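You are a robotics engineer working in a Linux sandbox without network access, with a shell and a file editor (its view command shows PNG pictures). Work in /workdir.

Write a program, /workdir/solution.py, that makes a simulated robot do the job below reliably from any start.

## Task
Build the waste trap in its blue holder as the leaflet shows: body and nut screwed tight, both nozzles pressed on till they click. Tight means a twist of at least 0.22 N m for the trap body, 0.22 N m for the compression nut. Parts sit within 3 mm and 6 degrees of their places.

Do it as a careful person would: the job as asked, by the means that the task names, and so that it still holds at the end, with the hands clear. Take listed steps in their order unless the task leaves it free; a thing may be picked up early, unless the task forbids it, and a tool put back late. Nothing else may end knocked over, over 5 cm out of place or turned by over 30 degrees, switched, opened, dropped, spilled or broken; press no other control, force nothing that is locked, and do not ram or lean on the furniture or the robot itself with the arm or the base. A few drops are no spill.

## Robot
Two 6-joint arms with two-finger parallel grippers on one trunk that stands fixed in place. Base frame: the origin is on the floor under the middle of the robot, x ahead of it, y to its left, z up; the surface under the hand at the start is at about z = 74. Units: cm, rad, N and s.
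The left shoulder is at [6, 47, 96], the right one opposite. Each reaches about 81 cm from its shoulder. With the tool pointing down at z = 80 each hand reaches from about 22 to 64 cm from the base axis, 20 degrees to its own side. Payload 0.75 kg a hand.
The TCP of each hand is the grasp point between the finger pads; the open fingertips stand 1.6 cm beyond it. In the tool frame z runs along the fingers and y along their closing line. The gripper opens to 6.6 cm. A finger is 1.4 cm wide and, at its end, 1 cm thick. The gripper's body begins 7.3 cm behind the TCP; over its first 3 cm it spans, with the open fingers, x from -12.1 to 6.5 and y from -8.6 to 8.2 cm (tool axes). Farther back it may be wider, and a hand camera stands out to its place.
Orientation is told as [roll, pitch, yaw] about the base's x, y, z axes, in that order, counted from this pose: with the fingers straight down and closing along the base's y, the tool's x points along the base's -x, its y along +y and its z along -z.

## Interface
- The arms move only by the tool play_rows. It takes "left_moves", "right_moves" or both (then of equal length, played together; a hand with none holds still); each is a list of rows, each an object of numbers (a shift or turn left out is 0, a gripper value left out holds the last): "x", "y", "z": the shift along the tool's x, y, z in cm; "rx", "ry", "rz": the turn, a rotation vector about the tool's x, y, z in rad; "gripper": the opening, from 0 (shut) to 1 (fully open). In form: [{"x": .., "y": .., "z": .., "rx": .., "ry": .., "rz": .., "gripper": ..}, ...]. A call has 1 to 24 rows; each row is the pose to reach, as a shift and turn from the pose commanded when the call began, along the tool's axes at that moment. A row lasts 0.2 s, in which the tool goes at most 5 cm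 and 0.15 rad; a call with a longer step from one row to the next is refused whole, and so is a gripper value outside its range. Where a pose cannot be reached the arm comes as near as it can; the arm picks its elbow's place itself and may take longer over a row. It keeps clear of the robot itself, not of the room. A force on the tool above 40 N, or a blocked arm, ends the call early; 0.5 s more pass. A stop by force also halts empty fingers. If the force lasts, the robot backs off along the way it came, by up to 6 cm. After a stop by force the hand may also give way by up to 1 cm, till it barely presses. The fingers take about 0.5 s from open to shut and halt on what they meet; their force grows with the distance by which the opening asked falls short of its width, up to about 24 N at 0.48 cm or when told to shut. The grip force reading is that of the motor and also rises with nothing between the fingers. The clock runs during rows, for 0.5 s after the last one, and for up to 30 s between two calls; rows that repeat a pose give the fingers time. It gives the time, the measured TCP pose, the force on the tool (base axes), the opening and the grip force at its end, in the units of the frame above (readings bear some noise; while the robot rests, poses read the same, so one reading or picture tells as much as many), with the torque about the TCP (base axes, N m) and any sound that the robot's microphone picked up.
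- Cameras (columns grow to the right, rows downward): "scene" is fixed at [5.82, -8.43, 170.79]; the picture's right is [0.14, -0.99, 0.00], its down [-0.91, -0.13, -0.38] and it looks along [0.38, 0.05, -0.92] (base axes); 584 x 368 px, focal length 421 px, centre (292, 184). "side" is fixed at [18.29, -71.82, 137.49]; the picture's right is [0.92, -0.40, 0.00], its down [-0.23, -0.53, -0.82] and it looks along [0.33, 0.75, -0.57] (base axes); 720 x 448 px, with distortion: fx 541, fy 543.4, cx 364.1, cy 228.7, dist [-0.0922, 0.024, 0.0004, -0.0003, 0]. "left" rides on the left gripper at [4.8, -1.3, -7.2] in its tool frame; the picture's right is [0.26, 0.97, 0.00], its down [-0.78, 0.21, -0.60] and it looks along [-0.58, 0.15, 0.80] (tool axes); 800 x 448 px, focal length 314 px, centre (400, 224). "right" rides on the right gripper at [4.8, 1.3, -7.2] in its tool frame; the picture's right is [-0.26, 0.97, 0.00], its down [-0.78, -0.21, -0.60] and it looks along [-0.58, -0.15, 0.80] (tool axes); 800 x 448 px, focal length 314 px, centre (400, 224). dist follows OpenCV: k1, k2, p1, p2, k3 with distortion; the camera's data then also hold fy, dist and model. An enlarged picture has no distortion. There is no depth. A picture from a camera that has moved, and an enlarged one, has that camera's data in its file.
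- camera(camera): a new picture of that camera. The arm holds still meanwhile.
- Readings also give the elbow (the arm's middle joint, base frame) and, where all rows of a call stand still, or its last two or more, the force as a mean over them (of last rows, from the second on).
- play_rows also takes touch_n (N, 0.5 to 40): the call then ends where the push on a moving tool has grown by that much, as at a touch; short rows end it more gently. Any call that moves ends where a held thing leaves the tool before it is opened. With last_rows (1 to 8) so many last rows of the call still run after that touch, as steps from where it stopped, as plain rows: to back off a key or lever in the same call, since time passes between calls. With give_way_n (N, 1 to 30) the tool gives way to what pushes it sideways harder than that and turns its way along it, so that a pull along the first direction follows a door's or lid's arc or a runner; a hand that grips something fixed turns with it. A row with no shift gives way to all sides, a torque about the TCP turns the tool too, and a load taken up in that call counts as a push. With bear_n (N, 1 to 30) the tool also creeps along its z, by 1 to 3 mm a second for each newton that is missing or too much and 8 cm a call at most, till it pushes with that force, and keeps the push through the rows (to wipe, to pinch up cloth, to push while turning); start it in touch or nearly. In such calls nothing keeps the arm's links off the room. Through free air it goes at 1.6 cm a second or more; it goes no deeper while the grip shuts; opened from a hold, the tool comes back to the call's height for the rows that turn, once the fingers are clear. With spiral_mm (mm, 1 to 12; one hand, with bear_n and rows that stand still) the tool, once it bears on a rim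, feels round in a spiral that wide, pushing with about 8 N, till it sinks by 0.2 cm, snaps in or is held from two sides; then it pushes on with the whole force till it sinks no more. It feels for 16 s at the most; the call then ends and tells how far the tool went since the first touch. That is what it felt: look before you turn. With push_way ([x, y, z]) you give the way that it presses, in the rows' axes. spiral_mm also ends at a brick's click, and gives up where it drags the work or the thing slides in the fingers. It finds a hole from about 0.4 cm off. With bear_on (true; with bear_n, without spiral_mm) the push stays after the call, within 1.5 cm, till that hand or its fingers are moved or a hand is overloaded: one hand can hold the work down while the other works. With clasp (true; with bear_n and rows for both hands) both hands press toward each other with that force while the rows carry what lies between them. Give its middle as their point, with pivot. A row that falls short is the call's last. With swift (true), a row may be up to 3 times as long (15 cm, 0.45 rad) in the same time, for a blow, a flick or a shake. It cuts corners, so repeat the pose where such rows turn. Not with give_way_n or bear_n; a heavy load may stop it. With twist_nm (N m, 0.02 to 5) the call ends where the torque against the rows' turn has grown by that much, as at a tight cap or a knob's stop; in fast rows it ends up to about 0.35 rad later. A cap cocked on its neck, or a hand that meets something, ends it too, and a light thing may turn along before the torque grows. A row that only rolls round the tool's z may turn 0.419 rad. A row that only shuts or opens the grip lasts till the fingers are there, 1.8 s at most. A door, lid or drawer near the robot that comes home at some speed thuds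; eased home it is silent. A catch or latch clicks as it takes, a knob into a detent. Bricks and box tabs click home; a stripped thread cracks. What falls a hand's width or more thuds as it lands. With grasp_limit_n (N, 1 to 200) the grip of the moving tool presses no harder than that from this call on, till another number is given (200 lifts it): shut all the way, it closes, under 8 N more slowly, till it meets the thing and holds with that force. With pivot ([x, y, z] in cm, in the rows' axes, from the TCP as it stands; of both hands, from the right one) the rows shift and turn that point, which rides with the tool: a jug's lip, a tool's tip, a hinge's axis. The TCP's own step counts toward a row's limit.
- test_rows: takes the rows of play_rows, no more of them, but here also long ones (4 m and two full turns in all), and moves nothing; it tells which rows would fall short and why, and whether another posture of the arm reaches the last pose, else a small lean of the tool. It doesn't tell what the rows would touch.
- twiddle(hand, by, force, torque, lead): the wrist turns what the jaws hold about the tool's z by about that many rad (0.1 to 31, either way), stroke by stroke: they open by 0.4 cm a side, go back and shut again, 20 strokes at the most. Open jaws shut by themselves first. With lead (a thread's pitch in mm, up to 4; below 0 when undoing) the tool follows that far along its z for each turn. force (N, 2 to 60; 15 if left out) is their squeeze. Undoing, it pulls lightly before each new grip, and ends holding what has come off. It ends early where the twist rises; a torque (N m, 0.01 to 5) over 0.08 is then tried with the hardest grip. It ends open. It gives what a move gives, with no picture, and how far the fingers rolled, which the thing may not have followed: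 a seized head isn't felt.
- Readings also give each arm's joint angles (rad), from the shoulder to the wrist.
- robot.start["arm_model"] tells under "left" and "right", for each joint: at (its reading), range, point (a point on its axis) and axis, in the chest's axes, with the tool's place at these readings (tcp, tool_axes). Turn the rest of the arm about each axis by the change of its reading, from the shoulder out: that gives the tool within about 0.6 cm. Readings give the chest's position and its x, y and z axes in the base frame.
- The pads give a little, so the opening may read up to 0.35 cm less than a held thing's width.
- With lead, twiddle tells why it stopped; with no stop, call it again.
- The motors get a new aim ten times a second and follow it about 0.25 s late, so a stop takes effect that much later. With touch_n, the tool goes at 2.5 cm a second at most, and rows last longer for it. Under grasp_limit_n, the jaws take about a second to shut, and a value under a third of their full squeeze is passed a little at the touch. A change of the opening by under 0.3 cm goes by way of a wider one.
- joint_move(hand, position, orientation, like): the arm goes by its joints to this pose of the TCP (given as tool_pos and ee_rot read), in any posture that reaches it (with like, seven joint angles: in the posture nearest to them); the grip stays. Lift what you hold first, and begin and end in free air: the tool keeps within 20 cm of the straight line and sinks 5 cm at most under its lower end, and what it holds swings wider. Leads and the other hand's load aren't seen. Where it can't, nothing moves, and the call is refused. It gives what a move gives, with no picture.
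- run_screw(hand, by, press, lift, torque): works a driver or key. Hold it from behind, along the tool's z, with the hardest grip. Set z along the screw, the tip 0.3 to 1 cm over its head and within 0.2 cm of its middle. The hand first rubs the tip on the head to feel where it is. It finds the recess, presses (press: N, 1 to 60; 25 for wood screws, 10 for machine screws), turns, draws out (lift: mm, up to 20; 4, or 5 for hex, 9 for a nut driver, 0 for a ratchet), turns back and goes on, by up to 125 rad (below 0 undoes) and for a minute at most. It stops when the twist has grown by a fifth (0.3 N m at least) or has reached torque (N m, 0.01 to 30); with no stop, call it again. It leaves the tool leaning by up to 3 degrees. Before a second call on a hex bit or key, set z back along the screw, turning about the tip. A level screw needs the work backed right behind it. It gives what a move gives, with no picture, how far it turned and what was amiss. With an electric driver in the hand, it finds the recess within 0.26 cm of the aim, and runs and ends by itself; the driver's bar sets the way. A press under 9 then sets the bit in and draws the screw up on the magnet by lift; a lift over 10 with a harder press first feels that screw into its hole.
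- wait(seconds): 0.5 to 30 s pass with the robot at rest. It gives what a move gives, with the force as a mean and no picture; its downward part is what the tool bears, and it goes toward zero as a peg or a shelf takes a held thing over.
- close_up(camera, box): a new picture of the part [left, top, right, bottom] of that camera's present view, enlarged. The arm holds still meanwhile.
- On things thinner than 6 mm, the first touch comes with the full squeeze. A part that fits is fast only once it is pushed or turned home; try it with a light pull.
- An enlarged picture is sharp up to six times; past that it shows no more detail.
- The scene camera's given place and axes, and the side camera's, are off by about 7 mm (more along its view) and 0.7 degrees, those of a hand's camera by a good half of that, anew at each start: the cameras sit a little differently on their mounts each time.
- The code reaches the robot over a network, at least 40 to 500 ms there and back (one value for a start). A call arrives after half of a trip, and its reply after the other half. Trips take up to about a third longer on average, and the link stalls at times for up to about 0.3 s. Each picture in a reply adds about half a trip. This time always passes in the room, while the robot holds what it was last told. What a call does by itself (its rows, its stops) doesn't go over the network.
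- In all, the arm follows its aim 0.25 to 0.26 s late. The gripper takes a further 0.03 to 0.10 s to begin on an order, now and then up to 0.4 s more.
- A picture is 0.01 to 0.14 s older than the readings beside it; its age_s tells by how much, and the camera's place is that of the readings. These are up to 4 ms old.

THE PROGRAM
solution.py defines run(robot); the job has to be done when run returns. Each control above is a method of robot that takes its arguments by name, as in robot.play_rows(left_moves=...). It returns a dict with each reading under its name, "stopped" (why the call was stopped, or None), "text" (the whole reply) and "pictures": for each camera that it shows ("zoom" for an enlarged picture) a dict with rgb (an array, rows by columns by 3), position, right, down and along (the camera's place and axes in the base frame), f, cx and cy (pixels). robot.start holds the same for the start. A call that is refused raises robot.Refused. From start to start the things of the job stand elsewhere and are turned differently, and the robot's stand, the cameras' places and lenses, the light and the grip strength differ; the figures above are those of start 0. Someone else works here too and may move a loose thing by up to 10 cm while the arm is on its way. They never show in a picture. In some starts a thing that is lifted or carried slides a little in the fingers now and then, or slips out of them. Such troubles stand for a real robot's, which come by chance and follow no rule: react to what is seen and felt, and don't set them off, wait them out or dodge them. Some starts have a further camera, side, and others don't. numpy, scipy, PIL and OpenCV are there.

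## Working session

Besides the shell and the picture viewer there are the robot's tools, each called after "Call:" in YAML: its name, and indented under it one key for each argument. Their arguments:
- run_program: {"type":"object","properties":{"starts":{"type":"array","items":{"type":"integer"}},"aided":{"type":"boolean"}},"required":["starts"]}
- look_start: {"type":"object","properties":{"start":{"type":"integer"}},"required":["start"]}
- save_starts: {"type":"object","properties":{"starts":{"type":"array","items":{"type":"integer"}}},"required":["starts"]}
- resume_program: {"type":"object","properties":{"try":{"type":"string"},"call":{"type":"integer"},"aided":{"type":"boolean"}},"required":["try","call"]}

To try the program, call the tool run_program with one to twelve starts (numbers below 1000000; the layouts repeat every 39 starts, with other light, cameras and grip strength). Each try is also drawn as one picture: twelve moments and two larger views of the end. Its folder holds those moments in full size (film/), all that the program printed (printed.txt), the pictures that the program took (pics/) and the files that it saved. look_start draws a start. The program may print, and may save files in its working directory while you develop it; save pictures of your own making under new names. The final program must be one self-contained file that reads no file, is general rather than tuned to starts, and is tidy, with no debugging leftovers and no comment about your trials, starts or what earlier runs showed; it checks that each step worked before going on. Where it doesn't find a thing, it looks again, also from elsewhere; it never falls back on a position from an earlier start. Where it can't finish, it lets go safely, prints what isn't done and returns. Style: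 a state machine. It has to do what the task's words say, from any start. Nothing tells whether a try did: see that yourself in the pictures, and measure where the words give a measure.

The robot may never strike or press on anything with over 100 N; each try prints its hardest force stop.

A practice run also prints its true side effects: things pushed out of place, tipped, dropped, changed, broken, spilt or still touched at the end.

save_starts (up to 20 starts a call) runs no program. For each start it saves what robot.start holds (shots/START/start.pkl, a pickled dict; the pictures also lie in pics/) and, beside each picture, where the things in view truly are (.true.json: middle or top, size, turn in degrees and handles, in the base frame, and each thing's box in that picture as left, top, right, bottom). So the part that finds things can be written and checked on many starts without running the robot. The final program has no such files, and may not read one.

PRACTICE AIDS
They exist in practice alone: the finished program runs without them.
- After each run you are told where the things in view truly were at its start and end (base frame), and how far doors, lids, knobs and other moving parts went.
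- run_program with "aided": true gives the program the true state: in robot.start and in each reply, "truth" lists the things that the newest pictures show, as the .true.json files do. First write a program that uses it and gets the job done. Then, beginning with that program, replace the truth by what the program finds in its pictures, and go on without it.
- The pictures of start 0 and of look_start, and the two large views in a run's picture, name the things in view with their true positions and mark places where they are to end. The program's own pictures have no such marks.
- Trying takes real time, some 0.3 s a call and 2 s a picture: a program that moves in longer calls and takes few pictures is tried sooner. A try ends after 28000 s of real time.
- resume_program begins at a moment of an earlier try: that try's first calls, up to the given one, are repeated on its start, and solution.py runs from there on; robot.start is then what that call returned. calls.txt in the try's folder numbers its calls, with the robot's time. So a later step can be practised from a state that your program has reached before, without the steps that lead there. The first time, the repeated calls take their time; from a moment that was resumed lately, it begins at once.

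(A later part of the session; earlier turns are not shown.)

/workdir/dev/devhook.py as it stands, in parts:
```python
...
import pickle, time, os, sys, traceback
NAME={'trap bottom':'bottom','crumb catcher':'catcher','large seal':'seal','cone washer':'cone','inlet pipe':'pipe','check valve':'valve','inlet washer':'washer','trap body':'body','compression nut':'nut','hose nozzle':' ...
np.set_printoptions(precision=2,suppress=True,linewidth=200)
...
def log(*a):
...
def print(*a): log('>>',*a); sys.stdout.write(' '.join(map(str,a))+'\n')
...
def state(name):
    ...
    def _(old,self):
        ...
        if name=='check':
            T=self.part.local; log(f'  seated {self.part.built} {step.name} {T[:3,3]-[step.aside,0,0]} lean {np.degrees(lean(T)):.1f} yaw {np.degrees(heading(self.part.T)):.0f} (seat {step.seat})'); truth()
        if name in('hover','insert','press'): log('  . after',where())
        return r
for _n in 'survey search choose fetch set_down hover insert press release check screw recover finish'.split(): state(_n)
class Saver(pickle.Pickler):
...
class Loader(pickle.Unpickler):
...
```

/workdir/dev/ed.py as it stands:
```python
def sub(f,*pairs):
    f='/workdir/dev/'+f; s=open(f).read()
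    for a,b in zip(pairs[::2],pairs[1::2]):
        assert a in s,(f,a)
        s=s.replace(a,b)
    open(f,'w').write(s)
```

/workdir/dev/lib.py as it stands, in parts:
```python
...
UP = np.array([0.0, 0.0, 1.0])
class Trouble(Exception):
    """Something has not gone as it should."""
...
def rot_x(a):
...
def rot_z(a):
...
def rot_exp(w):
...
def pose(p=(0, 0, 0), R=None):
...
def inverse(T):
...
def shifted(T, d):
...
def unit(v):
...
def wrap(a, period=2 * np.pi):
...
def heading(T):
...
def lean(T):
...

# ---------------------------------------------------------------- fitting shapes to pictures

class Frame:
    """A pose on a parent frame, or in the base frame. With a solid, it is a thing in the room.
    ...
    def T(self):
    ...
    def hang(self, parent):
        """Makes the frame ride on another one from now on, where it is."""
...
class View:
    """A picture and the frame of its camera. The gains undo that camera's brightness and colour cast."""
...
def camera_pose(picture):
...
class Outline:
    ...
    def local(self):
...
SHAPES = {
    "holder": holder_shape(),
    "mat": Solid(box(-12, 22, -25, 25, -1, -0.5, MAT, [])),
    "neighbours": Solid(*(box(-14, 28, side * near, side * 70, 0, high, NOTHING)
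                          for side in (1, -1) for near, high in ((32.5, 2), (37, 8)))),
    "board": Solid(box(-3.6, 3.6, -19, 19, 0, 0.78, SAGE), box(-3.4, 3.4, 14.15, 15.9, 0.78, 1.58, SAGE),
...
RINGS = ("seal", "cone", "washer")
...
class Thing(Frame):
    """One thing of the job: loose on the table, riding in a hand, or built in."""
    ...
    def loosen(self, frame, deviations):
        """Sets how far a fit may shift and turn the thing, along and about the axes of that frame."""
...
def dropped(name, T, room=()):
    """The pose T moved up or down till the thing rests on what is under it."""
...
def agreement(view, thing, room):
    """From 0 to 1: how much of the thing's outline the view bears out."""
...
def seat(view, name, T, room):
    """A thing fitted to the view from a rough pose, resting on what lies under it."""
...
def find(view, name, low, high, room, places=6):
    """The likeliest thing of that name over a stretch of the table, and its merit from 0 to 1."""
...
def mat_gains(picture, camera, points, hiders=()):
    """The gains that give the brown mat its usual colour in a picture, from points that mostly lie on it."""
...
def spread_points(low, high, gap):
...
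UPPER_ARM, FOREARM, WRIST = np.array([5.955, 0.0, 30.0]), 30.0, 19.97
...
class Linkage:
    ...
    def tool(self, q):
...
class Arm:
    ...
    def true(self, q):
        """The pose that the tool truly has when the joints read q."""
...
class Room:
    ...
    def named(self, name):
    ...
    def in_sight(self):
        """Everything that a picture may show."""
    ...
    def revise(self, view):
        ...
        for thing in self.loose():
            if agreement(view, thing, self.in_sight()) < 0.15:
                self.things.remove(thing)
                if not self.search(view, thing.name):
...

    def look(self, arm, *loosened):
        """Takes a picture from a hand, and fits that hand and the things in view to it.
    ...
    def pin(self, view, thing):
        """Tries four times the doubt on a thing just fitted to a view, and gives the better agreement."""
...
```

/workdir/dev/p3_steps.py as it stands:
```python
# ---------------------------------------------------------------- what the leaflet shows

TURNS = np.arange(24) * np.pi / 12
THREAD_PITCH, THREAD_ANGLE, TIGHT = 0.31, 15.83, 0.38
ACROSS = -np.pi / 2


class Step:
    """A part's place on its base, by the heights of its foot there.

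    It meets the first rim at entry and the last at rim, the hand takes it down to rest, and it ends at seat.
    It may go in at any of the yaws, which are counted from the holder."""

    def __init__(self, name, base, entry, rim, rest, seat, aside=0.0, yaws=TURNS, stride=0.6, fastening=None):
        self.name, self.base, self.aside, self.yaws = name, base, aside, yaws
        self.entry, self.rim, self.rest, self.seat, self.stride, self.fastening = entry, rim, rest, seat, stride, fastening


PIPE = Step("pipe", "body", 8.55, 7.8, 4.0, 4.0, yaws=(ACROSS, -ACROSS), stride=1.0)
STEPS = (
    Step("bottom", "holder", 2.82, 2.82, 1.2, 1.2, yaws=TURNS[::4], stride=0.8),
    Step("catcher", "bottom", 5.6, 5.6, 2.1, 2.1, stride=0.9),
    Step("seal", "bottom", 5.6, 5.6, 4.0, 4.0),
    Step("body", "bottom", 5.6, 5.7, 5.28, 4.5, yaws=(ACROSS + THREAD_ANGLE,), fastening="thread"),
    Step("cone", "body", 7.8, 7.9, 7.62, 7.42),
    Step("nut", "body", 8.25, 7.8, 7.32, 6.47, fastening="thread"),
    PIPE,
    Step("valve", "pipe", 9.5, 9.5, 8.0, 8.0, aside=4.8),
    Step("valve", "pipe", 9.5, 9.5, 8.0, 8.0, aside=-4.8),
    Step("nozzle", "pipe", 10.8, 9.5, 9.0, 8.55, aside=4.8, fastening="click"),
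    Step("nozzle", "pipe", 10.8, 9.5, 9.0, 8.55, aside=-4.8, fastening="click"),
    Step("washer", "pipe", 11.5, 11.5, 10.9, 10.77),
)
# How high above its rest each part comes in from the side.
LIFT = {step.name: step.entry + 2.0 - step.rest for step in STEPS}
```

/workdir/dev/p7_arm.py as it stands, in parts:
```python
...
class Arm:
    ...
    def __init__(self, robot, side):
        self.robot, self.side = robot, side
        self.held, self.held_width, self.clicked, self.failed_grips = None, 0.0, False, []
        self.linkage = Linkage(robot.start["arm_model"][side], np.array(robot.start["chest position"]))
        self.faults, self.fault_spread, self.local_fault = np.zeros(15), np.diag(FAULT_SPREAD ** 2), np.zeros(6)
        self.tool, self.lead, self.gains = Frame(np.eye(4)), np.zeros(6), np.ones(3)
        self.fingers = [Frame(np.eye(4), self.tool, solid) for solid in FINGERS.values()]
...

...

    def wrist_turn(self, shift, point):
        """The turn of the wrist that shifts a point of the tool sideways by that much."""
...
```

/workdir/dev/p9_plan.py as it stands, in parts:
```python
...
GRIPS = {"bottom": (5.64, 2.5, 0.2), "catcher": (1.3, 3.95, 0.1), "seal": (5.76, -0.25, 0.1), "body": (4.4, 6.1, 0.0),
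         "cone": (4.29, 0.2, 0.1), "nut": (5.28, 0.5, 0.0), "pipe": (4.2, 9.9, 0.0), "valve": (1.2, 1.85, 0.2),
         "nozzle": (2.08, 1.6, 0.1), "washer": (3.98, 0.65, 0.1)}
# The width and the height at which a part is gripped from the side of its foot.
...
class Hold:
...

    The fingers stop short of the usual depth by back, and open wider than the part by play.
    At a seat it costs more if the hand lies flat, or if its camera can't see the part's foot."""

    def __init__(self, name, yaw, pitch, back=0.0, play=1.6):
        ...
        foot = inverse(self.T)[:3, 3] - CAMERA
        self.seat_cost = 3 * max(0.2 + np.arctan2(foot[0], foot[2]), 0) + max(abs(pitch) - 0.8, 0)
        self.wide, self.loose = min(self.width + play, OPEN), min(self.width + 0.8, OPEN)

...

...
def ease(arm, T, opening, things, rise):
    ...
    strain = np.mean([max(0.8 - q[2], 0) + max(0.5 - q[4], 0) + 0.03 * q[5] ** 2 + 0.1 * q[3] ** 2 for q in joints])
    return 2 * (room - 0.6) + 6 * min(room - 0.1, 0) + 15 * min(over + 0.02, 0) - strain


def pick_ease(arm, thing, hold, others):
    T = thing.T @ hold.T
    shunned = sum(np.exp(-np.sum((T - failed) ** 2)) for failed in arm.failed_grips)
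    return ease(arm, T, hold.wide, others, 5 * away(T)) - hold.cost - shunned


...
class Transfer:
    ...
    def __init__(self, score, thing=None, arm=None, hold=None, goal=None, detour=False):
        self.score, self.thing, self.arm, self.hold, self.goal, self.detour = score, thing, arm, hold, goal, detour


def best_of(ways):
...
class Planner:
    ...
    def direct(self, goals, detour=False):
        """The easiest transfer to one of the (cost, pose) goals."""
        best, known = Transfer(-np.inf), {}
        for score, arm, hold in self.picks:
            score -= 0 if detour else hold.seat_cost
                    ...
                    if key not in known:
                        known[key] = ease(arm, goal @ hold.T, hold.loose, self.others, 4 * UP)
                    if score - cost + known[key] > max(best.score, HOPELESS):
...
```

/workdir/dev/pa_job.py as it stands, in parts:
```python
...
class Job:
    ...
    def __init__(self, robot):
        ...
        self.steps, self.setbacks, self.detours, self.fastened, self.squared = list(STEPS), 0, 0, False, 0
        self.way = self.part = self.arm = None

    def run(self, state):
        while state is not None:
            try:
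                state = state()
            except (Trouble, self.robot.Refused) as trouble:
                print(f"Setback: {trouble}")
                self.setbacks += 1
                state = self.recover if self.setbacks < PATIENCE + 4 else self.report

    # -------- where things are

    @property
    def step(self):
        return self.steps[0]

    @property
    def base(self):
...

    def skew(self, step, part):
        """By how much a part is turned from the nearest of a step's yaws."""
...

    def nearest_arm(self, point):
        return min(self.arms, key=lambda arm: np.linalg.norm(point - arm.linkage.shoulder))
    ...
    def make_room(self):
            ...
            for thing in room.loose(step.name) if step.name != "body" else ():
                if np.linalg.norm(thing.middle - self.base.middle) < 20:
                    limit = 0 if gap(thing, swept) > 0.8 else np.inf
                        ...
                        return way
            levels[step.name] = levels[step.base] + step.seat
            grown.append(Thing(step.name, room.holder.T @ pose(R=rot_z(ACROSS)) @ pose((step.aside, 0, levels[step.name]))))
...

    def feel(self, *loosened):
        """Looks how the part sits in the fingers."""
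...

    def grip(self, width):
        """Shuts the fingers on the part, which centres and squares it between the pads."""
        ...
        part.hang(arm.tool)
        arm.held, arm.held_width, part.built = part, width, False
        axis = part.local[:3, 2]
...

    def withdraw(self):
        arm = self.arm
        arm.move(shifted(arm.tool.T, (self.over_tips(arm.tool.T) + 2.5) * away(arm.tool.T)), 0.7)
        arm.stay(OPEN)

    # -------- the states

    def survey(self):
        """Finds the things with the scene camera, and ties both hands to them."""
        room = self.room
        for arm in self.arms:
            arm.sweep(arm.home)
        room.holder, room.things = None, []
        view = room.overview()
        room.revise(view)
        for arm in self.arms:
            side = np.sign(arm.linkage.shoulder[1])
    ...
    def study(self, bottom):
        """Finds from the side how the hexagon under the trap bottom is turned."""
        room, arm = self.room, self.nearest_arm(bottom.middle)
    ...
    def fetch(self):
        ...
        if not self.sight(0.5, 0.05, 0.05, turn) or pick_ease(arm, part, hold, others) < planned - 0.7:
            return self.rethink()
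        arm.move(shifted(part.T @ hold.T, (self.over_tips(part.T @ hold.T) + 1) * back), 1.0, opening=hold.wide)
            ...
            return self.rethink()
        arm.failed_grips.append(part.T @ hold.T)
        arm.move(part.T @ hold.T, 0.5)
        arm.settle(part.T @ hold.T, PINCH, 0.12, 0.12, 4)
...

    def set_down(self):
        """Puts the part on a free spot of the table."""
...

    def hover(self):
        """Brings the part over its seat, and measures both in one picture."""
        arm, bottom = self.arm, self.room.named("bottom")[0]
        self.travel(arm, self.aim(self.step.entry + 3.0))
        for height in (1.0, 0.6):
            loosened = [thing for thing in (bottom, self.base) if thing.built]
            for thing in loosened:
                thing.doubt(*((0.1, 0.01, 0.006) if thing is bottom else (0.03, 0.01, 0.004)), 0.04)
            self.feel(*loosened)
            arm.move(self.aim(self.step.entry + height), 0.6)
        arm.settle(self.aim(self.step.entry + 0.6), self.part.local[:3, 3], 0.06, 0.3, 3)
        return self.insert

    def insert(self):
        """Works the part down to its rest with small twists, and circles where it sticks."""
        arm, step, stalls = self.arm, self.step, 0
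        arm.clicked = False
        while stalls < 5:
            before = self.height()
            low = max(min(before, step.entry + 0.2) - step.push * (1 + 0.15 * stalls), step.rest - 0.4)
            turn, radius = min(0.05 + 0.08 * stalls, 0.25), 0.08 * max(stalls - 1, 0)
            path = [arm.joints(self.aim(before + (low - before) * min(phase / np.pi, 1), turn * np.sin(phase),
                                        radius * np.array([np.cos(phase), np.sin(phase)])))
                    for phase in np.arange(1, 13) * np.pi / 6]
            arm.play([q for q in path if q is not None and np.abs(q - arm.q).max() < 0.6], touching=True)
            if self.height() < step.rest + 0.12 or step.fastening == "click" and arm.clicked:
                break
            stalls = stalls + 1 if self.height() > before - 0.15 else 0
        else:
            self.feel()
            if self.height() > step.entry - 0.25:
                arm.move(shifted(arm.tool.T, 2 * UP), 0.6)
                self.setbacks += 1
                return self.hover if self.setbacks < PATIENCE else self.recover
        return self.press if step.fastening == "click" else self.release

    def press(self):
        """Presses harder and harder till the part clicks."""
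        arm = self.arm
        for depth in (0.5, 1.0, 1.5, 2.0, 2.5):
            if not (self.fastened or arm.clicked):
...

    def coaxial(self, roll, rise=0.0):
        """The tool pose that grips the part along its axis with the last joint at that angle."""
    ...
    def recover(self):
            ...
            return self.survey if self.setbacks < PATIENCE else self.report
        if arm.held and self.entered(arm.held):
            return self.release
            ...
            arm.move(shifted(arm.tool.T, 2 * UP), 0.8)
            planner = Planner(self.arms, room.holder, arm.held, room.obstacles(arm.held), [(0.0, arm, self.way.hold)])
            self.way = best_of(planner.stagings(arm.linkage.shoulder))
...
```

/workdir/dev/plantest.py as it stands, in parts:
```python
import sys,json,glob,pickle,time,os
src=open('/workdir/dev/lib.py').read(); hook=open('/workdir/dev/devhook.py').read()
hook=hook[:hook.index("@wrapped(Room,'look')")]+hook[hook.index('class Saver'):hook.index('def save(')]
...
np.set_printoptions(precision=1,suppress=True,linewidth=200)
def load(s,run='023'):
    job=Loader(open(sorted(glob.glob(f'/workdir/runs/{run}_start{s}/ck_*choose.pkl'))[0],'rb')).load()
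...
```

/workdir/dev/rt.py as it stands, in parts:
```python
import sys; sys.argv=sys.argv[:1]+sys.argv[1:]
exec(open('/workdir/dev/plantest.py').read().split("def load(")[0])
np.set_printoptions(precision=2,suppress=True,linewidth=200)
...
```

```bash
cd /workdir/dev; python3 - <<'E'
from ed import sub
open('p3_steps.py','w').write('''# ---------------------------------------------------------------- what the leaflet shows

TURNS = np.arange(24) * np.pi / 12
THREAD_PITCH, THREAD_ANGLE, TIGHT = 0.31, 15.83, 0.38
ACROSS = -np.pi / 2


class Step:
    """A part's place on its base, by the heights of its foot there.

    It meets the base at entry and may be let go below caught. The hand takes it down to rest, and it ends
    at seat. It may go in at any of the yaws, which are counted from the holder."""

    def __init__(self, name, base, heights, aside=0.0, yaws=TURNS, stride=0.6, fastening=None):
        self.name, self.base, self.aside, self.yaws = name, base, aside, yaws
        self.entry, self.caught, self.rest, self.seat = heights
        self.stride, self.fastening = stride, fastening


PIPE = Step("pipe", "body", (8.55, 7.0, 4.0, 4.0), yaws=(ACROSS, -ACROSS), stride=1.0)
STEPS = (
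    Step("bottom", "holder", (2.82, 2.4, 1.2, 1.2), yaws=TURNS[::4], stride=0.8),
    Step("catcher", "bottom", (5.6, 5.2, 2.1, 2.1), stride=0.9),
    Step("seal", "bottom", (5.6, 5.2, 4.0, 4.0)),
    Step("body", "bottom", (5.6, 5.48, 5.28, 4.5), yaws=(ACROSS + THREAD_ANGLE,), fastening="thread"),
    Step("cone", "body", (7.8, 7.95, 7.6, 7.42)),
    Step("nut", "body", (8.25, 7.6, 7.32, 6.47), fastening="thread"),
    PIPE,
    Step("valve", "pipe", (9.5, 9.2, 8.0, 8.0), aside=4.8),
    Step("valve", "pipe", (9.5, 9.2, 8.0, 8.0), aside=-4.8),
    Step("nozzle", "pipe", (10.8, 9.25, 9.0, 8.55), aside=4.8, fastening="click"),
    Step("nozzle", "pipe", (10.8, 9.25, 9.0, 8.55), aside=-4.8, fastening="click"),
    Step("washer", "pipe", (11.5, 11.38, 11.0, 10.77)),
)
# How high above its rest each part comes in from the side.
LIFT = {step.name: step.entry + 2.0 - step.rest for step in STEPS}


''')
sub('p9_plan.py','"washer": (3.98, 0.65, 0.1)}','"washer": (3.98, 0.55, 0.1)}','"cone": (4.29, 0.2, 0.1)','"cone": (4.29, 0.28, 0.1)',
'''        self.seat_cost = 3 * max(0.2 + np.arctan2(foot[0], foot[2]), 0) + max(abs(pitch) - 0.8, 0)
''','''        self.seat_cost = (3 * max(0.2 + np.arctan2(foot[0], foot[2]), 0) + max(abs(pitch) - 0.8, 0)
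                          + (name == "nozzle") * 1.5 * max(abs(pitch) - 0.25, 0))
''',
'''    At a seat it costs more if the hand lies flat, or if its camera can't see the part's foot."""''',
'''    At a seat it costs more if the camera can't see the part's foot, or if the hand lies flat or must press aslant."""''',
'''    return 2 * (room - 0.6) + 6 * min(room - 0.1, 0) + 15 * min(over + 0.02, 0) - strain
''','''    shunned = sum(np.exp(-np.sum((T - failed) ** 2)) for failed in arm.shunned)
    return 2 * (room - 0.6) + 6 * min(room - 0.1, 0) + 15 * min(over + 0.02, 0) - strain - shunned
''',
'''    shunned = sum(np.exp(-np.sum((T - failed) ** 2)) for failed in arm.failed_grips)
    return ease(arm, T, hold.wide, others, 5 * away(T)) - hold.cost - shunned
''','''    return ease(arm, T, hold.wide, others, 5 * away(T)) - hold.cost
''',
'''        self.score, self.thing, self.arm, self.hold, self.goal, self.detour = score, thing, arm, hold, goal, detour
''','''        self.score, self.thing, self.arm, self.hold, self.goal, self.detour = score, thing, arm, hold, goal, detour
        self.ends = [thing.T @ hold.T, goal @ hold.T] if arm else []
''',
'''        best, known = Transfer(-np.inf), {}
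''','''        best, known, rise = Transfer(-np.inf), {}, UP * (3.0 if detour else LIFT[self.thing.name] + 0.5)
''','hold.loose, self.others, 4 * UP)','hold.loose, self.others, rise)')
sub('p7_arm.py','self.held, self.held_width, self.clicked, self.failed_grips = None, 0.0, False, []','self.held, self.held_width, self.clicked, self.shunned = None, 0.0, False, []',
'self.tool, self.lead, self.gains = Frame(np.eye(4)), np.zeros(6), np.ones(3)','self.tool, self.lead, self.trim, self.gains = Frame(np.eye(4)), np.zeros(6), np.zeros(6), np.ones(3)',
'''    def wrist_turn(self, shift, point):''','''    def stroke(self, T, wobble=0):
        """Pushes the held part toward the tool pose T. The wrist alone keeps its foot in line, and wobbles it."""
        foot, wrist = self.held.local[:3, 3], pose(-WRIST * UP)
        if (q := self.joints(T)) is None or np.abs(q - self.q).max() > 0.5:
            raise Trouble("the seat is out of reach")
        axis, path = unit(foot + WRIST * UP), [(self.q + q + self.trim) / 2, q + self.trim]
        turn = min(0.08 * wobble, 0.22, 0.04 / (np.linalg.norm(T[:2, :3] @ axis) + 0.01))
        for phase in np.arange(1, 12 if wobble else 0) * np.pi / 6:
            turned = T @ wrist @ pose(R=rot_exp(turn * np.sin(phase) * axis)) @ inverse(wrist)
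            aside = 0.22 * (wobble - 1) * np.array([np.cos(phase), np.sin(phase)])
            path.append(q + self.trim + wrap(self.joints(turned) - q).clip(-0.5, 0.5) + self.wrist_turn(aside, foot))
        self.play(path + [q + self.trim], touching=True)
        self.trim = np.clip(self.trim + self.wrist_turn(-0.8 * self.miss(T, foot)[:2], foot), -0.04, 0.04)

    def wrist_turn(self, shift, point):''')
j=open('pa_job.py').read()
def swap(a,b,new):
    global j
    i=j.index(a); k=j.index(b,i); j=j[:i]+new+j[k:]
swap("    def run(self, state):","    # -------- where things are",'''    def run(self, state):
        while state is not None:
            try:
                state = state()
            except (Trouble, self.robot.Refused) as trouble:
                self.setback(trouble)
                state = self.recover if self.setbacks < PATIENCE + 4 else self.report

    def setback(self, reason):
        """Counts a setback, and shuns the way that has led to it."""
        print(f"Setback: {reason}")
        self.setbacks += 1
        if self.way.arm:
            self.way.arm.shunned += self.way.ends

''')
j=j.replace("        self.way = self.part = self.arm = None\n","        self.way, self.part, self.arm = Transfer(0.0), None, None\n")
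swap("    def skew(self","    def nearest_arm",'''    def needs_screwing(self):
        return self.step.fastening == "thread" and not self.fastened

    def home(self):
        """Whether the part sits as deep and as straight as pushing it can bring it."""
        if self.step.fastening == "click":
            return self.fastened
        deep = self.step.rest if self.needs_screwing() else self.step.seat
        return self.entered(self.part) and self.height() < deep + 0.25 and lean(self.seating(self.part)) < 0.1

    def skew(self, step, part):
        """By how much a part is turned from the nearest of a step's yaws."""
        return min(wrap(heading(part.T) - heading(self.room.holder.T) - np.array(step.yaws)), key=abs)

    def aim(self, height):
        """The tool pose that holds the part over its seat, with its foot at that height on its base."""
        return self.place(height, heading(self.way.goal)) @ inverse(self.part.local)

''')
swap("                if np.linalg.norm(thing.middle - self.base.middle) < 20:","            levels[step.name]",'''                if (distance := np.linalg.norm(thing.middle - self.base.middle)) < 20:
                    may_lean = thing.name in RINGS and not thing.sure and distance < 14
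                    later = self.planner(thing, grown).picks[0][0] - may_lean if gap(thing, swept) > 0.8 else -np.inf
                    if later < -1.0 and (way := self.put_aside(thing)).score > later + 0.4:
                        return way
''')
swap("    def feel(self","    def grip(self",'''    def regard(self, with_seat):
        """Looks at the part, and maybe at what it is built on. Gives the part's agreement with the picture."""
        room, bottom = self.room, self.room.named("bottom")[:1]
        stack = [thing for thing in bottom + [self.base] if with_seat and thing.built]
        for thing in stack:
            thing.doubt(*((0.1, 0.01, 0.006) if thing in bottom else (0.03, 0.01, 0.004)), 0.05)
        view = room.look(self.arm, self.part, *stack)
        if stack and self.base.name == "pipe":
            room.pin(view, self.base)
        return room.pin(view, self.part)

    def feel(self, with_seat=False):
        """Looks how the part sits in the fingers."""
        self.part.loosen(self.arm.tool.T @ pose(PINCH), [0.15, 0.05, 0.15, 0.01, 0.04, 0.04])
        if self.regard(with_seat) < 0.15:
            raise Trouble(f"the {self.part.name} doesn't show between the fingers")

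''')
swap("    def withdraw(self):","    # -------- the states",'''    def withdraw(self):
        """Takes the fingers off the part. The robot halts a move once as the part leaves them."""
        arm = self.arm
        clear = shifted(arm.tool.T, (self.over_tips(arm.tool.T) + 2.5) * away(arm.tool.T))
        try:
            arm.move(clear, 0.7)
        except Trouble:
            arm.move(clear, 0.7)
        arm.stay(OPEN)

    def lift(self):
        """Raises the held part a little, and right out of its seat."""
        rise = self.step.entry + 2.0 - self.height() if self.entered(self.part) else 2.0
        self.arm.move(shifted(self.arm.tool.T, rise * UP), 0.6)

''')
swap("        arm.failed_grips.append(part.T @ hold.T)\n","    def set_down(self):",'''        if self.step is not PIPE and self.entered(part) and self.home():
            self.withdraw()
            return self.advance
        arm.move(part.T @ hold.T, 0.5)
        arm.settle(part.T @ hold.T, PINCH, 0.12, 0.12, 4)
        if np.linalg.norm(arm.miss(part.T @ hold.T, PINCH)) > 0.5:
            raise Trouble(f"the fingers don't get round the {part.name}")
        self.grip(hold.width)
        if self.entered(part):
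            arm.move(self.aim(self.height()), 0.3, touching=True)
            return self.insert
        arm.move(shifted(arm.tool.T, 2.8 * UP), 0.7)
        self.feel()
        return self.set_down if self.way.detour else self.hover

    def rethink(self):
        """Plans anew, since the part isn't quite as it was thought to be."""
        self.setbacks += 0.5
        return self.choose

''')
j=j.replace("return self.rethink()","return self.rethink")
swap("    def hover(self):","    def coaxial(",'''    def hover(self):
        """Brings the part over its seat, and measures both in one picture."""
        arm, entry = self.arm, self.step.entry
        self.travel(arm, self.aim(entry + 2.0))
        self.feel(True)
        arm.move(self.aim(entry + 1.1), 0.6)
        self.feel(True)
        arm.settle(self.aim(entry + 1.0), self.part.local[:3, 3], 0.08, 0.4, 3)
        return self.insert

    def insert(self):
        """Works the part down to its rest stroke by stroke, with a growing wobble where it sticks."""
        arm, step, stalls = self.arm, self.step, 0
        arm.clicked, arm.trim = False, np.zeros(6)
        while (height := self.height()) > step.rest + 0.12 and not (step.fastening == "click" and arm.clicked):
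            if stalls == (2 if height < min(step.rest + 0.35, step.caught) else 5):
                return self.stuck
            depth = min(step.stride, height - step.rest + 0.35) + 0.25 * stalls if height < step.caught else 0.5 + 0.1 * stalls
            arm.stroke(self.aim(height - depth), stalls)
            stalls = stalls + 1 if self.height() > height - 0.1 else 0
        return self.press if step.fastening == "click" else self.release

    def stuck(self):
        """Looks at a part that goes no deeper. From a rim it is lifted, and now and then gripped anew."""
        self.feel(True)
        on_rim = self.height() > self.step.entry - 0.2 and np.linalg.norm(self.seating(self.part)[:2, 3]) > 0.2
        if self.height() < self.step.caught and not on_rim:
            return self.press if self.step.fastening == "click" else self.release
        self.lift()
        self.setback(f"the {self.part.name} doesn't go in")
        return self.hover if self.setbacks % 3 < 2 and self.setbacks < PATIENCE else self.recover

    def press(self):
        """Presses harder and harder till the part clicks."""
        for depth in np.arange(0.7, 3.0, 0.3):
            if not self.arm.clicked:
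                self.arm.stroke(self.aim(self.height() - depth))
        return self.release

    def release(self):
        """Lets go of the part on its seat."""
        self.let_go(self.base)
        self.withdraw()
        self.fastened = self.fastened or self.step.fastening == "click" and self.arm.clicked
        return self.check

    def check(self):
        """Looks whether the part sits as it should. If not, it is taken in hand again."""
        step, part = self.step, self.part
        height = step.seat if self.fastened else np.clip(part.local[2, 3], step.seat, step.entry)
        part.local = pose((step.aside, 0, height), rot_z(heading(part.local)))
        part.doubt(0.1, 0.3, 0.02, 0.1)
        if self.regard(True) < SEEN and not self.fastened:
            self.room.things.remove(part)
            raise Trouble(f"the {part.name} isn't at its place")
        if not self.home():
            self.fastened = False
            self.setback(f"the {part.name} isn't home yet")
            return self.choose
        return self.advance

    def advance(self):
        """Goes on from a part that is in. A pipe that the work has turned is squared before the next step."""
        self.part.hang(self.base)
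        self.part.built = True
        if self.needs_screwing():
            return self.screw
        self.steps.pop(0)
        self.setbacks, self.detours, self.fastened = 0, 0, False
        for arm in self.arms:
            arm.shunned.clear()
        for pipe in self.room.named("pipe"):
            if pipe.built and self.squared < 5 and abs(self.skew(PIPE, pipe)) > (0.12 if self.steps[1:] else 0.035):
                pipe.built, self.squared = False, self.squared + 1
                self.steps.insert(0, PIPE)
        return self.choose

''')
swap("        if arm.held and self.entered(arm.held):","            planner = Planner(self.arms, room.holder, arm.held",'''        if arm.held and self.entered(arm.held) and self.height() < self.step.caught:
            return self.release
        if arm.held and arm.opening < 0.5 * arm.held_width:
            room.things.remove(arm.held)
            arm.held = None
        if arm.held:
            self.lift()
''')
open('pa_job.py','w').write(j)
E
sed -n '/def screw/,$p' pa_job.py
```

```text
    def screw(self):
        """Turns the part down its thread stroke by stroke, slowly near the end, till it is tight."""
        step, part = self.step, self.part
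        arm = self.arm = self.nearest_arm(part.middle)
        sense, turned = -arm.linkage.sense, 0.0
        self.travel(arm, self.coaxial(-2.6 * sense, self.over_tips(self.coaxial(0)) + 0.7))
        for _ in range(7):
            part.doubt(0.05, 0.15, 0.01, 0.2)
            self.room.look(arm, part)
            left = (self.height() - step.seat) / THREAD_PITCH * 2 * np.pi
            brisk = max(min(left, THREAD_ANGLE - turned) - 1.5, left - 4)
            arm.settle(self.coaxial(-2.6 * sense), (0, 0, 0), 0.1, 0.2, 4)
            self.grip(GRIPS[part.name][0])
            arm.move(shifted(arm.tool.T, -0.3 * UP), touching=True)
            while (done := sense * arm.q[5] + 2.6) < 5.1:
                pace = (min(brisk - done, 4.5), 0.2) if brisk - done > 0.5 else (0.8, 0.035)
                if self.wind(min(pace[0], 5.4 - done), pace[1]) and self.tighten():
                    if left - done < 9:
                        self.fastened = True
                        return self.release
                    self.wind(-sense * arm.q[5] - 2.8, 0.1)
                    raise Trouble(f"the {part.name} binds on its thread")
            turned += done
            self.let_go(self.base)
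            arm.stay(OPEN)
            part.local, part.built = pose(UP * part.local[2, 3], rot_z(heading(part.local))), True
            arm.move(self.coaxial(arm.q[5], 0.8), 0.5)
            arm.sweep(np.r_[arm.q[:5], -2.6 * sense])
        raise Trouble(f"the {part.name} doesn't get tight")

    def recover(self):
        """Frees the hand after a setback."""
        arm, room = self.arm, self.room
        if arm is None:
            return self.survey if self.setbacks < PATIENCE else self.report
        if arm.held and self.entered(arm.held) and self.height() < self.step.caught:
            return self.release
        if arm.held and arm.opening < 0.5 * arm.held_width:
            room.things.remove(arm.held)
            arm.held = None
        if arm.held:
            self.lift()
            planner = Planner(self.arms, room.holder, arm.held, room.obstacles(arm.held), [(0.0, arm, self.way.hold)])
            self.way = best_of(planner.stagings(arm.linkage.shoulder))
            return self.set_down if self.way.arm else self.report
        arm.stay(min(arm.opening + 1.5, OPEN))
        arm.move(shifted(arm.tool.T, 4 * away(arm.tool.T)), 0.8)
        arm.stay(OPEN)
        return self.search if self.setbacks < PATIENCE else self.finish

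    def finish(self):
        self.travel(self.arms[0])
        return self.report

    def report(self):
        print("Not done: " + ", ".join(step.name for step in self.steps) if self.steps else "The trap is built.")


def run(robot):
    job = Job(robot)
    job.run(job.survey)
```

```bash
cd /workdir; grep -B8 -A6 "left the fingers" runs/02[0-4]_start*/log.txt | grep -v "truth\|\. look\|\. pin" | cut -c6-200 | head -70; grep -h "left the tool" runs/024*/log.txt | cut -c1-200 | head
```

```text
   ! [383] stopped in row 3 (left hand): the held thing left the tool | 
```

```bash
cd /workdir; grep -l "left the\|slip" runs/*/log.txt runs/*/printed.txt runs/*/calls.txt 2>/dev/null; grep -h "^>>" runs/02[0-4]*/log.txt | sort | uniq -c | sort -rn; grep -B12 -A6 "left the tool" runs/024*/log.txt | grep -v truth | cut -c1-200
```

```text
runs/020_start18/log.txt
runs/024_start88/log.txt
     20 >> Setback: there is no clear way
     14 >> Setback: there is no way to grip the nozzle
     12 >> Setback: a place is out of reach
     10 >> Setback: there is no way to grip the washer
      6 >> Setback: the nozzle isn't home yet
      5 >> The trap is built.
      4 >> Not done: washer
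      3 >> Setback: the fingers haven't got the nut as they should
      2 >> Setback: the nozzle isn't at its place
      2 >> Setback: the fingers haven't got the valve as they should
      2 >> Not done: nozzle, washer
      1 >> Setback: the left hand was stopped on its way
      1 >> Setback: the fingers don't get round the washer
      1 >> Setback: the fingers don't get round the nozzle
      1 >> Setback: the catcher isn't home yet
      1 >> Not done: valve, nozzle, nozzle, washer
      1 >> Not done: pipe, valve, valve, nozzle, nozzle, washer
      1 >> Not done: bottom, catcher, seal, body, cone, nut, pipe, valve, valve, nozzle, nozzle, washer
runs/024_start88/log.txt-hover [370] t=851 valve
runs/024_start88/log.txt-  . look 374 l [-0.01  0.03 -0.06] [-0.2  0.1  0. ] 
runs/024_start88/log.txt-  . pin valve 0.43
runs/024_start88/log.txt-  . look 376 l [0.01 0.01 0.01] [-0.  0. -0.] 
runs/024_start88/log.txt-  . pin valve 0.37
runs/024_start88/log.txt-  . after [ 0.02 -0.04 10.06] lean 0.2 yaw 15 F [-9. 11. -5.] op 1.06
runs/024_start88/log.txt-insert [377] t=868 valve
runs/024_start88/log.txt-  . touch [-0.13 -0.03  8.96] lean 0.1 yaw 14 F [-2.  3.  1.] op 1.06
runs/024_start88/log.txt-  . touch [-0.21 -0.08  8.33] lean 0.3 yaw 14 F [ 4. -3.  4.] op 1.06
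runs/024_start88/log.txt-  . touch [-0.26 -0.04  7.79] lean 0.3 yaw 14 F [ 4. -4.  5.] op 1.06
runs/024_start88/log.txt-  . after [-0.26 -0.04  7.79] lean 0.3 yaw 14 F [ 4. -4.  5.] op 1.06
runs/024_start88/log.txt-release [380] t=877 valve
runs/024_start88/log.txt:   ! [383] stopped in row 3 (left hand): the held thing left the tool | 
runs/024_start88/log.txt->> Setback: the left hand was stopped on its way
runs/024_start88/log.txt-recover [383] t=880 valve
runs/024_start88/log.txt-search [386] t=886 valve
runs/024_start88/log.txt-choose [394] t=891 valve
runs/024_start88/log.txt-  plan left score -1.82 pitch 11 detour False from [41.8   0.72 92.91] lean 1 valve to [41.74  1.06 91.76] lean 0 cpu 0.9
runs/024_start88/log.txt-fetch [394] t=891 valve
```

```bash
cd /workdir; grep -n -B10 -A25 "left the\|slip" runs/020_start18/log.txt | grep -v truth | cut -c1-200 | head -90; grep -B7 -A6 "haven't got\|get round\|isn't at its" runs/024*/log.txt | grep -v truth | cut -c10-190 | head -150
```

```text
1-  look 14 left tool moved [ 0.15 -0.21 -0.07] [0.7 0.  0.3]  1.9s
3-bottom left score -0.09 pitch 11.0
4-  look 17 left tool moved [-0.2  -0.18  0.12] [ 0.8  0.4 -0.1]  2.3s
5-  above [  0.46 311.  ]
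6-  look 19 left tool moved [-0.02  0.   -0.01] [ 0.1  0.1 -0. ]  0.6s
7-  down [-0.13  0.09 -0.01] settled [-0.08 -0.08  0.04]
8-  gripped 5.53 of 5.64 33.2 [-0.07 -0.1   0.05]
9-  look 24 left tool moved [-0.01 -0.02 -0.03] [ 0.  0. -0.] bottom[-0.1  -0.04  0.07] 0.9s
10-  in hand moved [-0.23  0.03  0.03] [-0.1 -0.1  0.1] opening 5.53 agreement [  0.39 354.  ]
11:   [25] play_rows: stopped in row 15 (left hand): the held thing left the tool | 
12-  look 27 left tool moved [ 0.23 -0.21  0.06] [0.1 0.1 0.1] bottom[-0.36 -0.06 -0.07] 1.8s
13-  in hand moved [-0. -0.  0.] [ 0.  0. -0.] opening 0.01 agreement [  0. 190.]
14-  look 29 left tool moved [ 0.   -0.02 -0.02] [0. 0. 0.]  0.8s
15-  in hand moved [0. 0. 0.] [ 0.  0. -0.] opening 0.01 agreement [  0. 190.]
16-  insert 0 [0.18 0.11 2.09] lean 0.0 F [-3.  5. -3.] op 0.01
17-  insert 0 [0.02 0.18 1.1 ] lean 0.3 F [-2.  4. -4.] op 0.01
18-  look 36 left tool moved [-0.03 -0.    0.01] [-0.  -0.1  0. ]  0.9s
19-  released [ 0.   -0.    1.12] lean 0.0 F [-3.  4. -1.] op 6.49 agreement [  0. 300.]
21-== checkpoint 36 bottom t=100.4
22-catcher left score -0.32 pitch 6.0
23-  look 38 left tool moved [-0.11  0.16  0.04] [-0.2  0.   0.1]  1.7s
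24-  above [  0.47 224.  ]
25-  look 40 left tool moved [ 0.03  0.   -0.04] [ 0.1  0.  -0.1]  0.6s
26-  down [-0.05  0.08 -0.15] settled [ 0.06 -0.07 -0.02]
27-  gripped 1.15 of 1.3 32.7 [ 0.06 -0.1  -0.03]
28-  look 46 left tool moved [-0.05  0.01  0.04] [-0.1 -0.1  0. ]  0.8s
29-  in hand moved [-0.06  0.01  0.  ] [-0.1 -0.   0. ] opening 1.15 agreement [  0.37 252.  ]
30-  look 49 left tool moved [-0.03 -0.01  0.01] [ 0.2 -0.1  0. ]  2.3s
31-  in hand moved [-0.01  0.    0.02] [ 0.1  0.4 -0. ] opening 1.15 agreement [  0.39 249.  ]
32-  look 51 left tool moved [-0.03 -0.01 -0.02] [ 0. -0. -0.]  0.9s
33-  in hand moved [-0.  0.  0.] [-0.  0.  0.] opening 1.15 agreement [  0.4 248. ]
34-  insert 0 [ 0.08 -0.1   4.97] lean 0.3 F [-1.  1.  2.] op 1.15
35-  insert 0 [ 0.18 -0.1   3.88] lean 0.6 F [ 2. -2.  2.] op 1.15
36-  insert 0 [0.26 0.05 2.94] lean 0.4 F [ 3. -4.  2.] op 1.15
start85/log.txt-  . touch [-0.81 -0.05  9.34] lean 2.9 yaw -61 F [ 10. -12.  18.] op 1.81
start85/log.txt-  . touch [-1.07 -0.04  9.25] lean 3.5 yaw -61 F [-8.  5. 14.] op 1.81
start85/log.txt-  . after [-1.07 -0.04  9.25] lean 3.5 yaw -61 F [-8.  5. 14.] op 1.81
start85/log.txt-release [570] t=1308 nozzle
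start85/log.txt-check [574] t=1315 nozzle
start85/log.txt-  . look 575 l [-0.04  0.01  0.01] [ 0.1 -0.1  0.1] 
start85/log.txt-  ? pin nozzle 0.08 -> 0.14 moved [-0.23  0.17 -1.86] lean 0->3
start85/log.txt:>> Setback: the nozzle isn't at its place
start85/log.txt-recover [575] t=1315 nozzle
start85/log.txt-search [578] t=1320 nozzle
start85/log.txt-  search nozzle: [50.48  3.08 75.62] lean 87
start85/log.txt-choose [586] t=1325 nozzle
start85/log.txt->> Setback: there is no way to grip the nozzle
start85/log.txt-recover [586] t=1325 nozzle

start88/log.txt-  plan left score -1.82 pitch 11 detour False from [41.8   0.72 92.91] lean 1 valve to [41.74  1.06 91.76] lean 0 cpu 0.9
start88/log.txt-fetch [394] t=891 valve
start88/log.txt-  . look 396 l [0.02 0.04 0.03] [-0.1 -0.  -0. ] valve[ 0.09  0.17 -0.  ] [-0.6  0.3 -0. ]
start88/log.txt-  . pin valve 0.45
start88/log.txt-  . look 398 l [-0.01  0.   -0.05] [ 0.   0.1 -0. ] 
start88/log.txt-  . pin valve 0.33
start88/log.txt-  . grip 2.3 of 1.2 [ 0.03 -0.09 -0.02]
start88/log.txt:>> Setback: the fingers haven't got the valve as they should
start88/log.txt-recover [404] t=914 valve
start88/log.txt-search [407] t=919 valve
start88/log.txt-  search valve: None
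start88/log.txt-choose [415] t=924 valve
start88/log.txt-  plan right score -1.90 pitch 20 detour False from [41.53  0.78 92.9 ] lean 1 valve to [41.39  1.   91.75] lean 0 cpu 0.9
start88/log.txt-fetch [415] t=924 valve
start88/log.txt-  . look 417 r [-0.09  0.09  0.04] [ 0.2 -0.1  0.1] valve[-0.03  0.43  0.01] [-0.2  0.1 -0. ]
start88/log.txt-  . pin valve 0.49
start88/log.txt-  . look 419 r [ 0.01 -0.04 -0.03] [-0.1 -0.  -0. ] 
start88/log.txt-  . pin valve 0.48
start88/log.txt-  . grip 2.27 of 1.2 [-0.05  0.04 -0.03]
start88/log.txt:>> Setback: the fingers haven't got the valve as they should
start88/log.txt-recover [422] t=946 valve
start88/log.txt-search [425] t=951 valve
start88/log.txt-choose [433] t=956 valve
start88/log.txt-  plan left score -1.48 pitch 16 detour False from [41.63  1.23 92.91] lean 1 valve to [41.62  0.99 91.74] lean 0 cpu 3.5
start88/log.txt-fetch [433] t=956 valve
start88/log.txt-  . look 435 l [-0.  0. -0.] [-0.1  0.1  0. ] valve[-0.08 -0.37 -0.  ] [ 0.4  0.1 -0. ]

start88/log.txt-  . touch [ 0.56 -0.12  9.49] lean 2.4 yaw -61 F [-3. -3.  9.] op 1.8
start88/log.txt-  . touch [ 0.61 -0.07  9.39] lean 2.6 yaw -60 F [-2.  1. 10.] op 1.8
start88/log.txt-  . after [ 0.61 -0.07  9.39] lean 2.6 yaw -60 F [-2.  1. 10.] op 1.8
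start88/log.txt-release [586] t=1400 nozzle
start88/log.txt-check [590] t=1406 nozzle
start88/log.txt-  . look 591 r [-0.07 -0.04  0.01] [ 0.  0. -0.] 
start88/log.txt-  ? pin nozzle 0.15
start88/log.txt:>> Setback: the nozzle isn't at its place
start88/log.txt-recover [591] t=1406 nozzle
start88/log.txt-search [594] t=1412 nozzle
start88/log.txt-  search nozzle: None
start88/log.txt-choose [602] t=1417 nozzle
start88/log.txt-  plan right score -1.09 pitch 40 detour False from [ 39.96 -19.03  76.2 ] lean 0 nozzle to [41.28 10.66 92.31] lean 0 cpu 1.3
start88/log.txt-fetch [602] t=1417 nozzle

start88/log.txt-choose [712] t=1665 nozzle
start88/log.txt-  plan right score -2.22 pitch -123 detour True from [34.14  1.66 75.58] lean 103 nozzle to [ 32.43 -15.93  75.62] lean 90 cpu 54.3
start88/log.txt-fetch [712] t=1665 nozzle
start88/log.txt-  . look 716 r [-0.03 -0.12 -0.04] [ 0.  -0.  -0.1] nozzle[-0.02 -0.13 -0.01] [-0.6 -0.3  0. ]
start88/log.txt-  . pin nozzle 0.46
start88/log.txt-  . look 718 r [-0.03 -0.02 -0.02] [-0.   0.   0.1] 
start88/log.txt-  . pin nozzle 0.45
start88/log.txt:>> Setback: the fingers don't get round the nozzle
start88/log.txt-recover [723] t=1716 nozzle
start88/log.txt-search [726] t=1721 nozzle
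start88/log.txt-choose [736] t=1732 nozzle
start88/log.txt-  plan left score -2.22 pitch 135 detour True from [34.09  1.64 75.46] lean 102 nozzle to [ 32.43 -15.93  75.62] lean 90 cpu 53.0
start88/log.txt-fetch [736] t=1732 nozzle
start88/log.txt-  . look 739 l [-0.02 -0.09 -0.02] [0.1 0.  0. ] nozzle[ 0.08 -0.11  0.11] [-1.5 -0.7 -0. ]

start93/log.txt-choose [469] t=1087 washer
start93/log.txt-  plan left score -1.10 pitch -11 detour False from [44.66  5.92 74.62] lean 0 washer to [36.43  1.13 94.76] lean 0 cpu 1.1
start93/log.txt-fetch [469] t=1087 washer
start93/log.txt-  . look 473 l [-0.02 -0.01  0.03] [-0.  0. -0.] 
start93/log.txt-  . pin washer 0.79
start93/log.txt-  . look 475 l [-0.01 -0.   -0.01] [ 0.1 -0.   0. ] 
start93/log.txt-  . pin washer 0.77
start93/log.txt:>> Setback: the fingers don't get round the washer
start93/log.txt-recover [480] t=1113 washer
start93/log.txt-search [483] t=1117 washer
start93/log.txt-choose [491] t=1122 washer
start93/log.txt-  plan left score -1.37 pitch 40 detour False from [44.71  5.95 74.63] lean 1 washer to [36.43  1.13 94.76] lean 0 cpu 1.5
start93/log.txt-fetch [491] t=1122 washer
start93/log.txt-  . look 494 l [ 0.04 -0.05 -0.01] [0. 0. 0.] 
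```

```bash
cd /workdir/dev; python3 - <<'E'
from ed import sub
sub('pa_job.py','''        if arm.held and self.entered(arm.held) and self.height() < self.step.caught:
            return self.release
        if arm.held and arm.opening < 0.5 * arm.held_width:
            room.things.remove(arm.held)
            arm.held = None
''','''        if arm.held and arm.opening < 0.5 * arm.held_width:
            arm.held.hang(None)
            if not self.entered(arm.held):
                room.things.remove(arm.held)
            arm.held = None
        if arm.held and self.entered(arm.held) and self.height() < self.step.caught:
            return self.release
''','''            part.local, part.built = pose(UP * part.local[2, 3], rot_z(heading(part.local))), True
''','''            part.local = pose(UP * part.local[2, 3], rot_z(heading(part.local)))
''','''        self.part.built = True
        if self.needs_screwing():
            return self.screw
''','''        if self.needs_screwing():
            return self.screw
        self.part.built = True
''',"arm.held, arm.held_width, part.built = part, width, False","arm.held, arm.held_width = part, width")
sub('p8_room.py','''            if agreement(view, thing, self.in_sight()) < 0.15:
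                self.things.remove(thing)''','''            if not thing.parent and agreement(view, thing, self.in_sight()) < 0.15:
                self.things.remove(thing)''')
sub('devhook.py',"'survey search choose fetch set_down hover insert press release check screw recover finish'","'survey search choose fetch set_down hover insert stuck press release check screw recover finish'",
"""log(f'  seated {self.part.built} {step.name}""","""log(f'  seated {r==self.advance} {step.name}""",
"if name in('hover','insert','press')","if name in('hover','stuck')")
E
cat > gen.py <<'E'
# rooms for the offline planner, from the truth of the seen layouts
import sys; ARGS=sys.argv[1:]; sys.argv=sys.argv[:1]
exec(open('/workdir/dev/plantest.py').read().split("def load(")[0])
NAME={'trap bottom':'bottom','crumb catcher':'catcher','large seal':'seal','cone washer':'cone','inlet pipe':'pipe','check valve':'valve','inlet washer':'washer','trap body':'body','compression nut':'nut','hose nozzle':'nozzle','parts board':'board'}
for s in range(25):
    fs=sorted(f for k in range(4) for f in glob.glob(f'/workdir/runs/*_start{s+39*k}/ck_0[01]*_choose.pkl') if f.split('/')[3][:3] in('023','024'))
    if fs:
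        j=Loader(open(fs[-1],'rb')).load(); things=j.room.things
    else:
        st=pickle.load(open(f'/workdir/shots/{s}/start.pkl','rb')); pic=st['pictures']['scene']; cam=Frame(camera_pose(pic))
        g=mat_gains(pic,cam,spread_points((33,-14),(55,18),.7)); v=View(pic,cam,g); m,h=find(v,'holder',(20,-30),(65,30),[])
        things=[h,Thing('mat',np.eye(4),h),Thing('leaflet',pose(h.T[:3,3]+(31,0,0)))]; tr={}
        for f in glob.glob(f'/workdir/shots/{s}/**/*.true.json',recursive=True):
            d=json.load(open(f)); d=d if isinstance(d,list) else d['things']
            for u in d:
                if u['name'] in NAME and not any(k[0]==u['name'] and np.linalg.norm(np.subtract(k[1],u['centre']))<.5 for k in tr): tr[u['name'],tuple(u['centre'])]=u
        for u in sorted(tr.values(),key=lambda u:u['name']!='parts board'):
            n=NAME[u['name']]; R=rot_z(np.radians(u['yaw']))@rot_x(np.radians(u['tilt']))
            if n=='board': R=rot_z(wrap(np.radians(u['yaw']),np.pi/2))
            T=pose(np.array(u['centre'])-R@SHAPES[n].middle,R); things.append(Thing(n,dropped(n,T,things) if n!='board' else shifted(T,UP*(74-T[2,3]))))
    h=things[0]
    print(s,bool(fs),h.T[:2,3].round(),len(things),[(t.name,round(np.degrees(lean(t.T)))) for t in things if lean(t.T)>.2],[(t.name,(t.T[:2,3]-h.T[:2,3]).round().tolist()) for t in things if t.name in('leaflet','board')],flush=True)
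    pickle.dump([(t.name,t.T) for t in things],open(f'/workdir/dev/rooms/{s}.pkl','wb'))
E
mkdir -p rooms; cat p[0-9a-z]_*.py > lib.py; python3 gen.py
```

```text
0 True [42. -4.] 16 [('pipe', 87), ('valve', 91)] [('board', [17.0, 0.0]), ('leaflet', [26.0, -8.0])]
1 True [36.  1.] 16 [] [('board', [17.0, 4.0]), ('leaflet', [27.0, 5.0])]
2 True [41. -9.] 16 [] [('board', [17.0, -0.0]), ('leaflet', [25.0, 10.0])]
3 True [41. -9.] 16 [] [('board', [17.0, -0.0]), ('leaflet', [29.0, -5.0])]
4 True [36.  1.] 16 [('valve', 176)] [('board', [17.0, -0.0]), ('leaflet', [27.0, -2.0])]
5 True [36.  1.] 16 [] [('board', [16.0, -2.0]), ('leaflet', [28.0, 0.0])]
6 True [42.  6.] 16 [] [('board', [17.0, 2.0]), ('leaflet', [28.0, -1.0])]
7 True [46. 12.] 16 [] [('board', [18.0, 6.0]), ('leaflet', [28.0, -8.0])]
8 True [41. -4.] 16 [] [('board', [17.0, -1.0]), ('leaflet', [26.0, 2.0])]
9 True [42.  6.] 16 [] [('board', [16.0, 1.0]), ('leaflet', [28.0, 0.0])]
10 True [42.  6.] 16 [] [('board', [17.0, -0.0]), ('leaflet', [27.0, 4.0])]
11 True [42. -4.] 16 [('pipe', 92)] [('board', [17.0, -1.0]), ('leaflet', [25.0, 5.0])]
12 True [41.  6.] 16 [] [('board', [19.0, 2.0]), ('leaflet', [28.0, 3.0])]
13 False [36. 11.] 15 [] [('leaflet', [31.0, 0.0])]
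14 False [47. 11.] 16 [('cone', 19)] [('leaflet', [31.0, 0.0]), ('board', [16.0, -3.0])]
15 True [36.  1.] 16 [('pipe', 87)] [('board', [17.0, 0.0]), ('leaflet', [28.0, -2.0])]
16 False [41.  1.] 15 [] [('leaflet', [31.0, 0.0])]
17 False [42. -4.] 15 [] [('leaflet', [31.0, 0.0])]
18 False [36.  6.] 16 [] [('leaflet', [31.0, 0.0]), ('board', [17.0, -0.0])]
19 False [41.  0.] 15 [('washer', 13)] [('leaflet', [31.0, 0.0])]
20 True [36. -9.] 16 [('pipe', 87)] [('board', [17.0, 0.0]), ('leaflet', [29.0, -1.0])]
21 False [40. -3.] 16 [('washer', 24)] [('leaflet', [31.0, 0.0]), ('board', [18.0, -1.0])]
22 False [38. 10.] 16 [] [('leaflet', [31.0, 0.0]), ('board', [15.0, 1.0])]
23 True [36. 12.] 16 [('pipe', 55)] [('board', [17.0, 0.0]), ('leaflet', [28.0, -2.0])]
24 False [37. -4.] 15 [] [('leaflet', [31.0, 0.0])]
```

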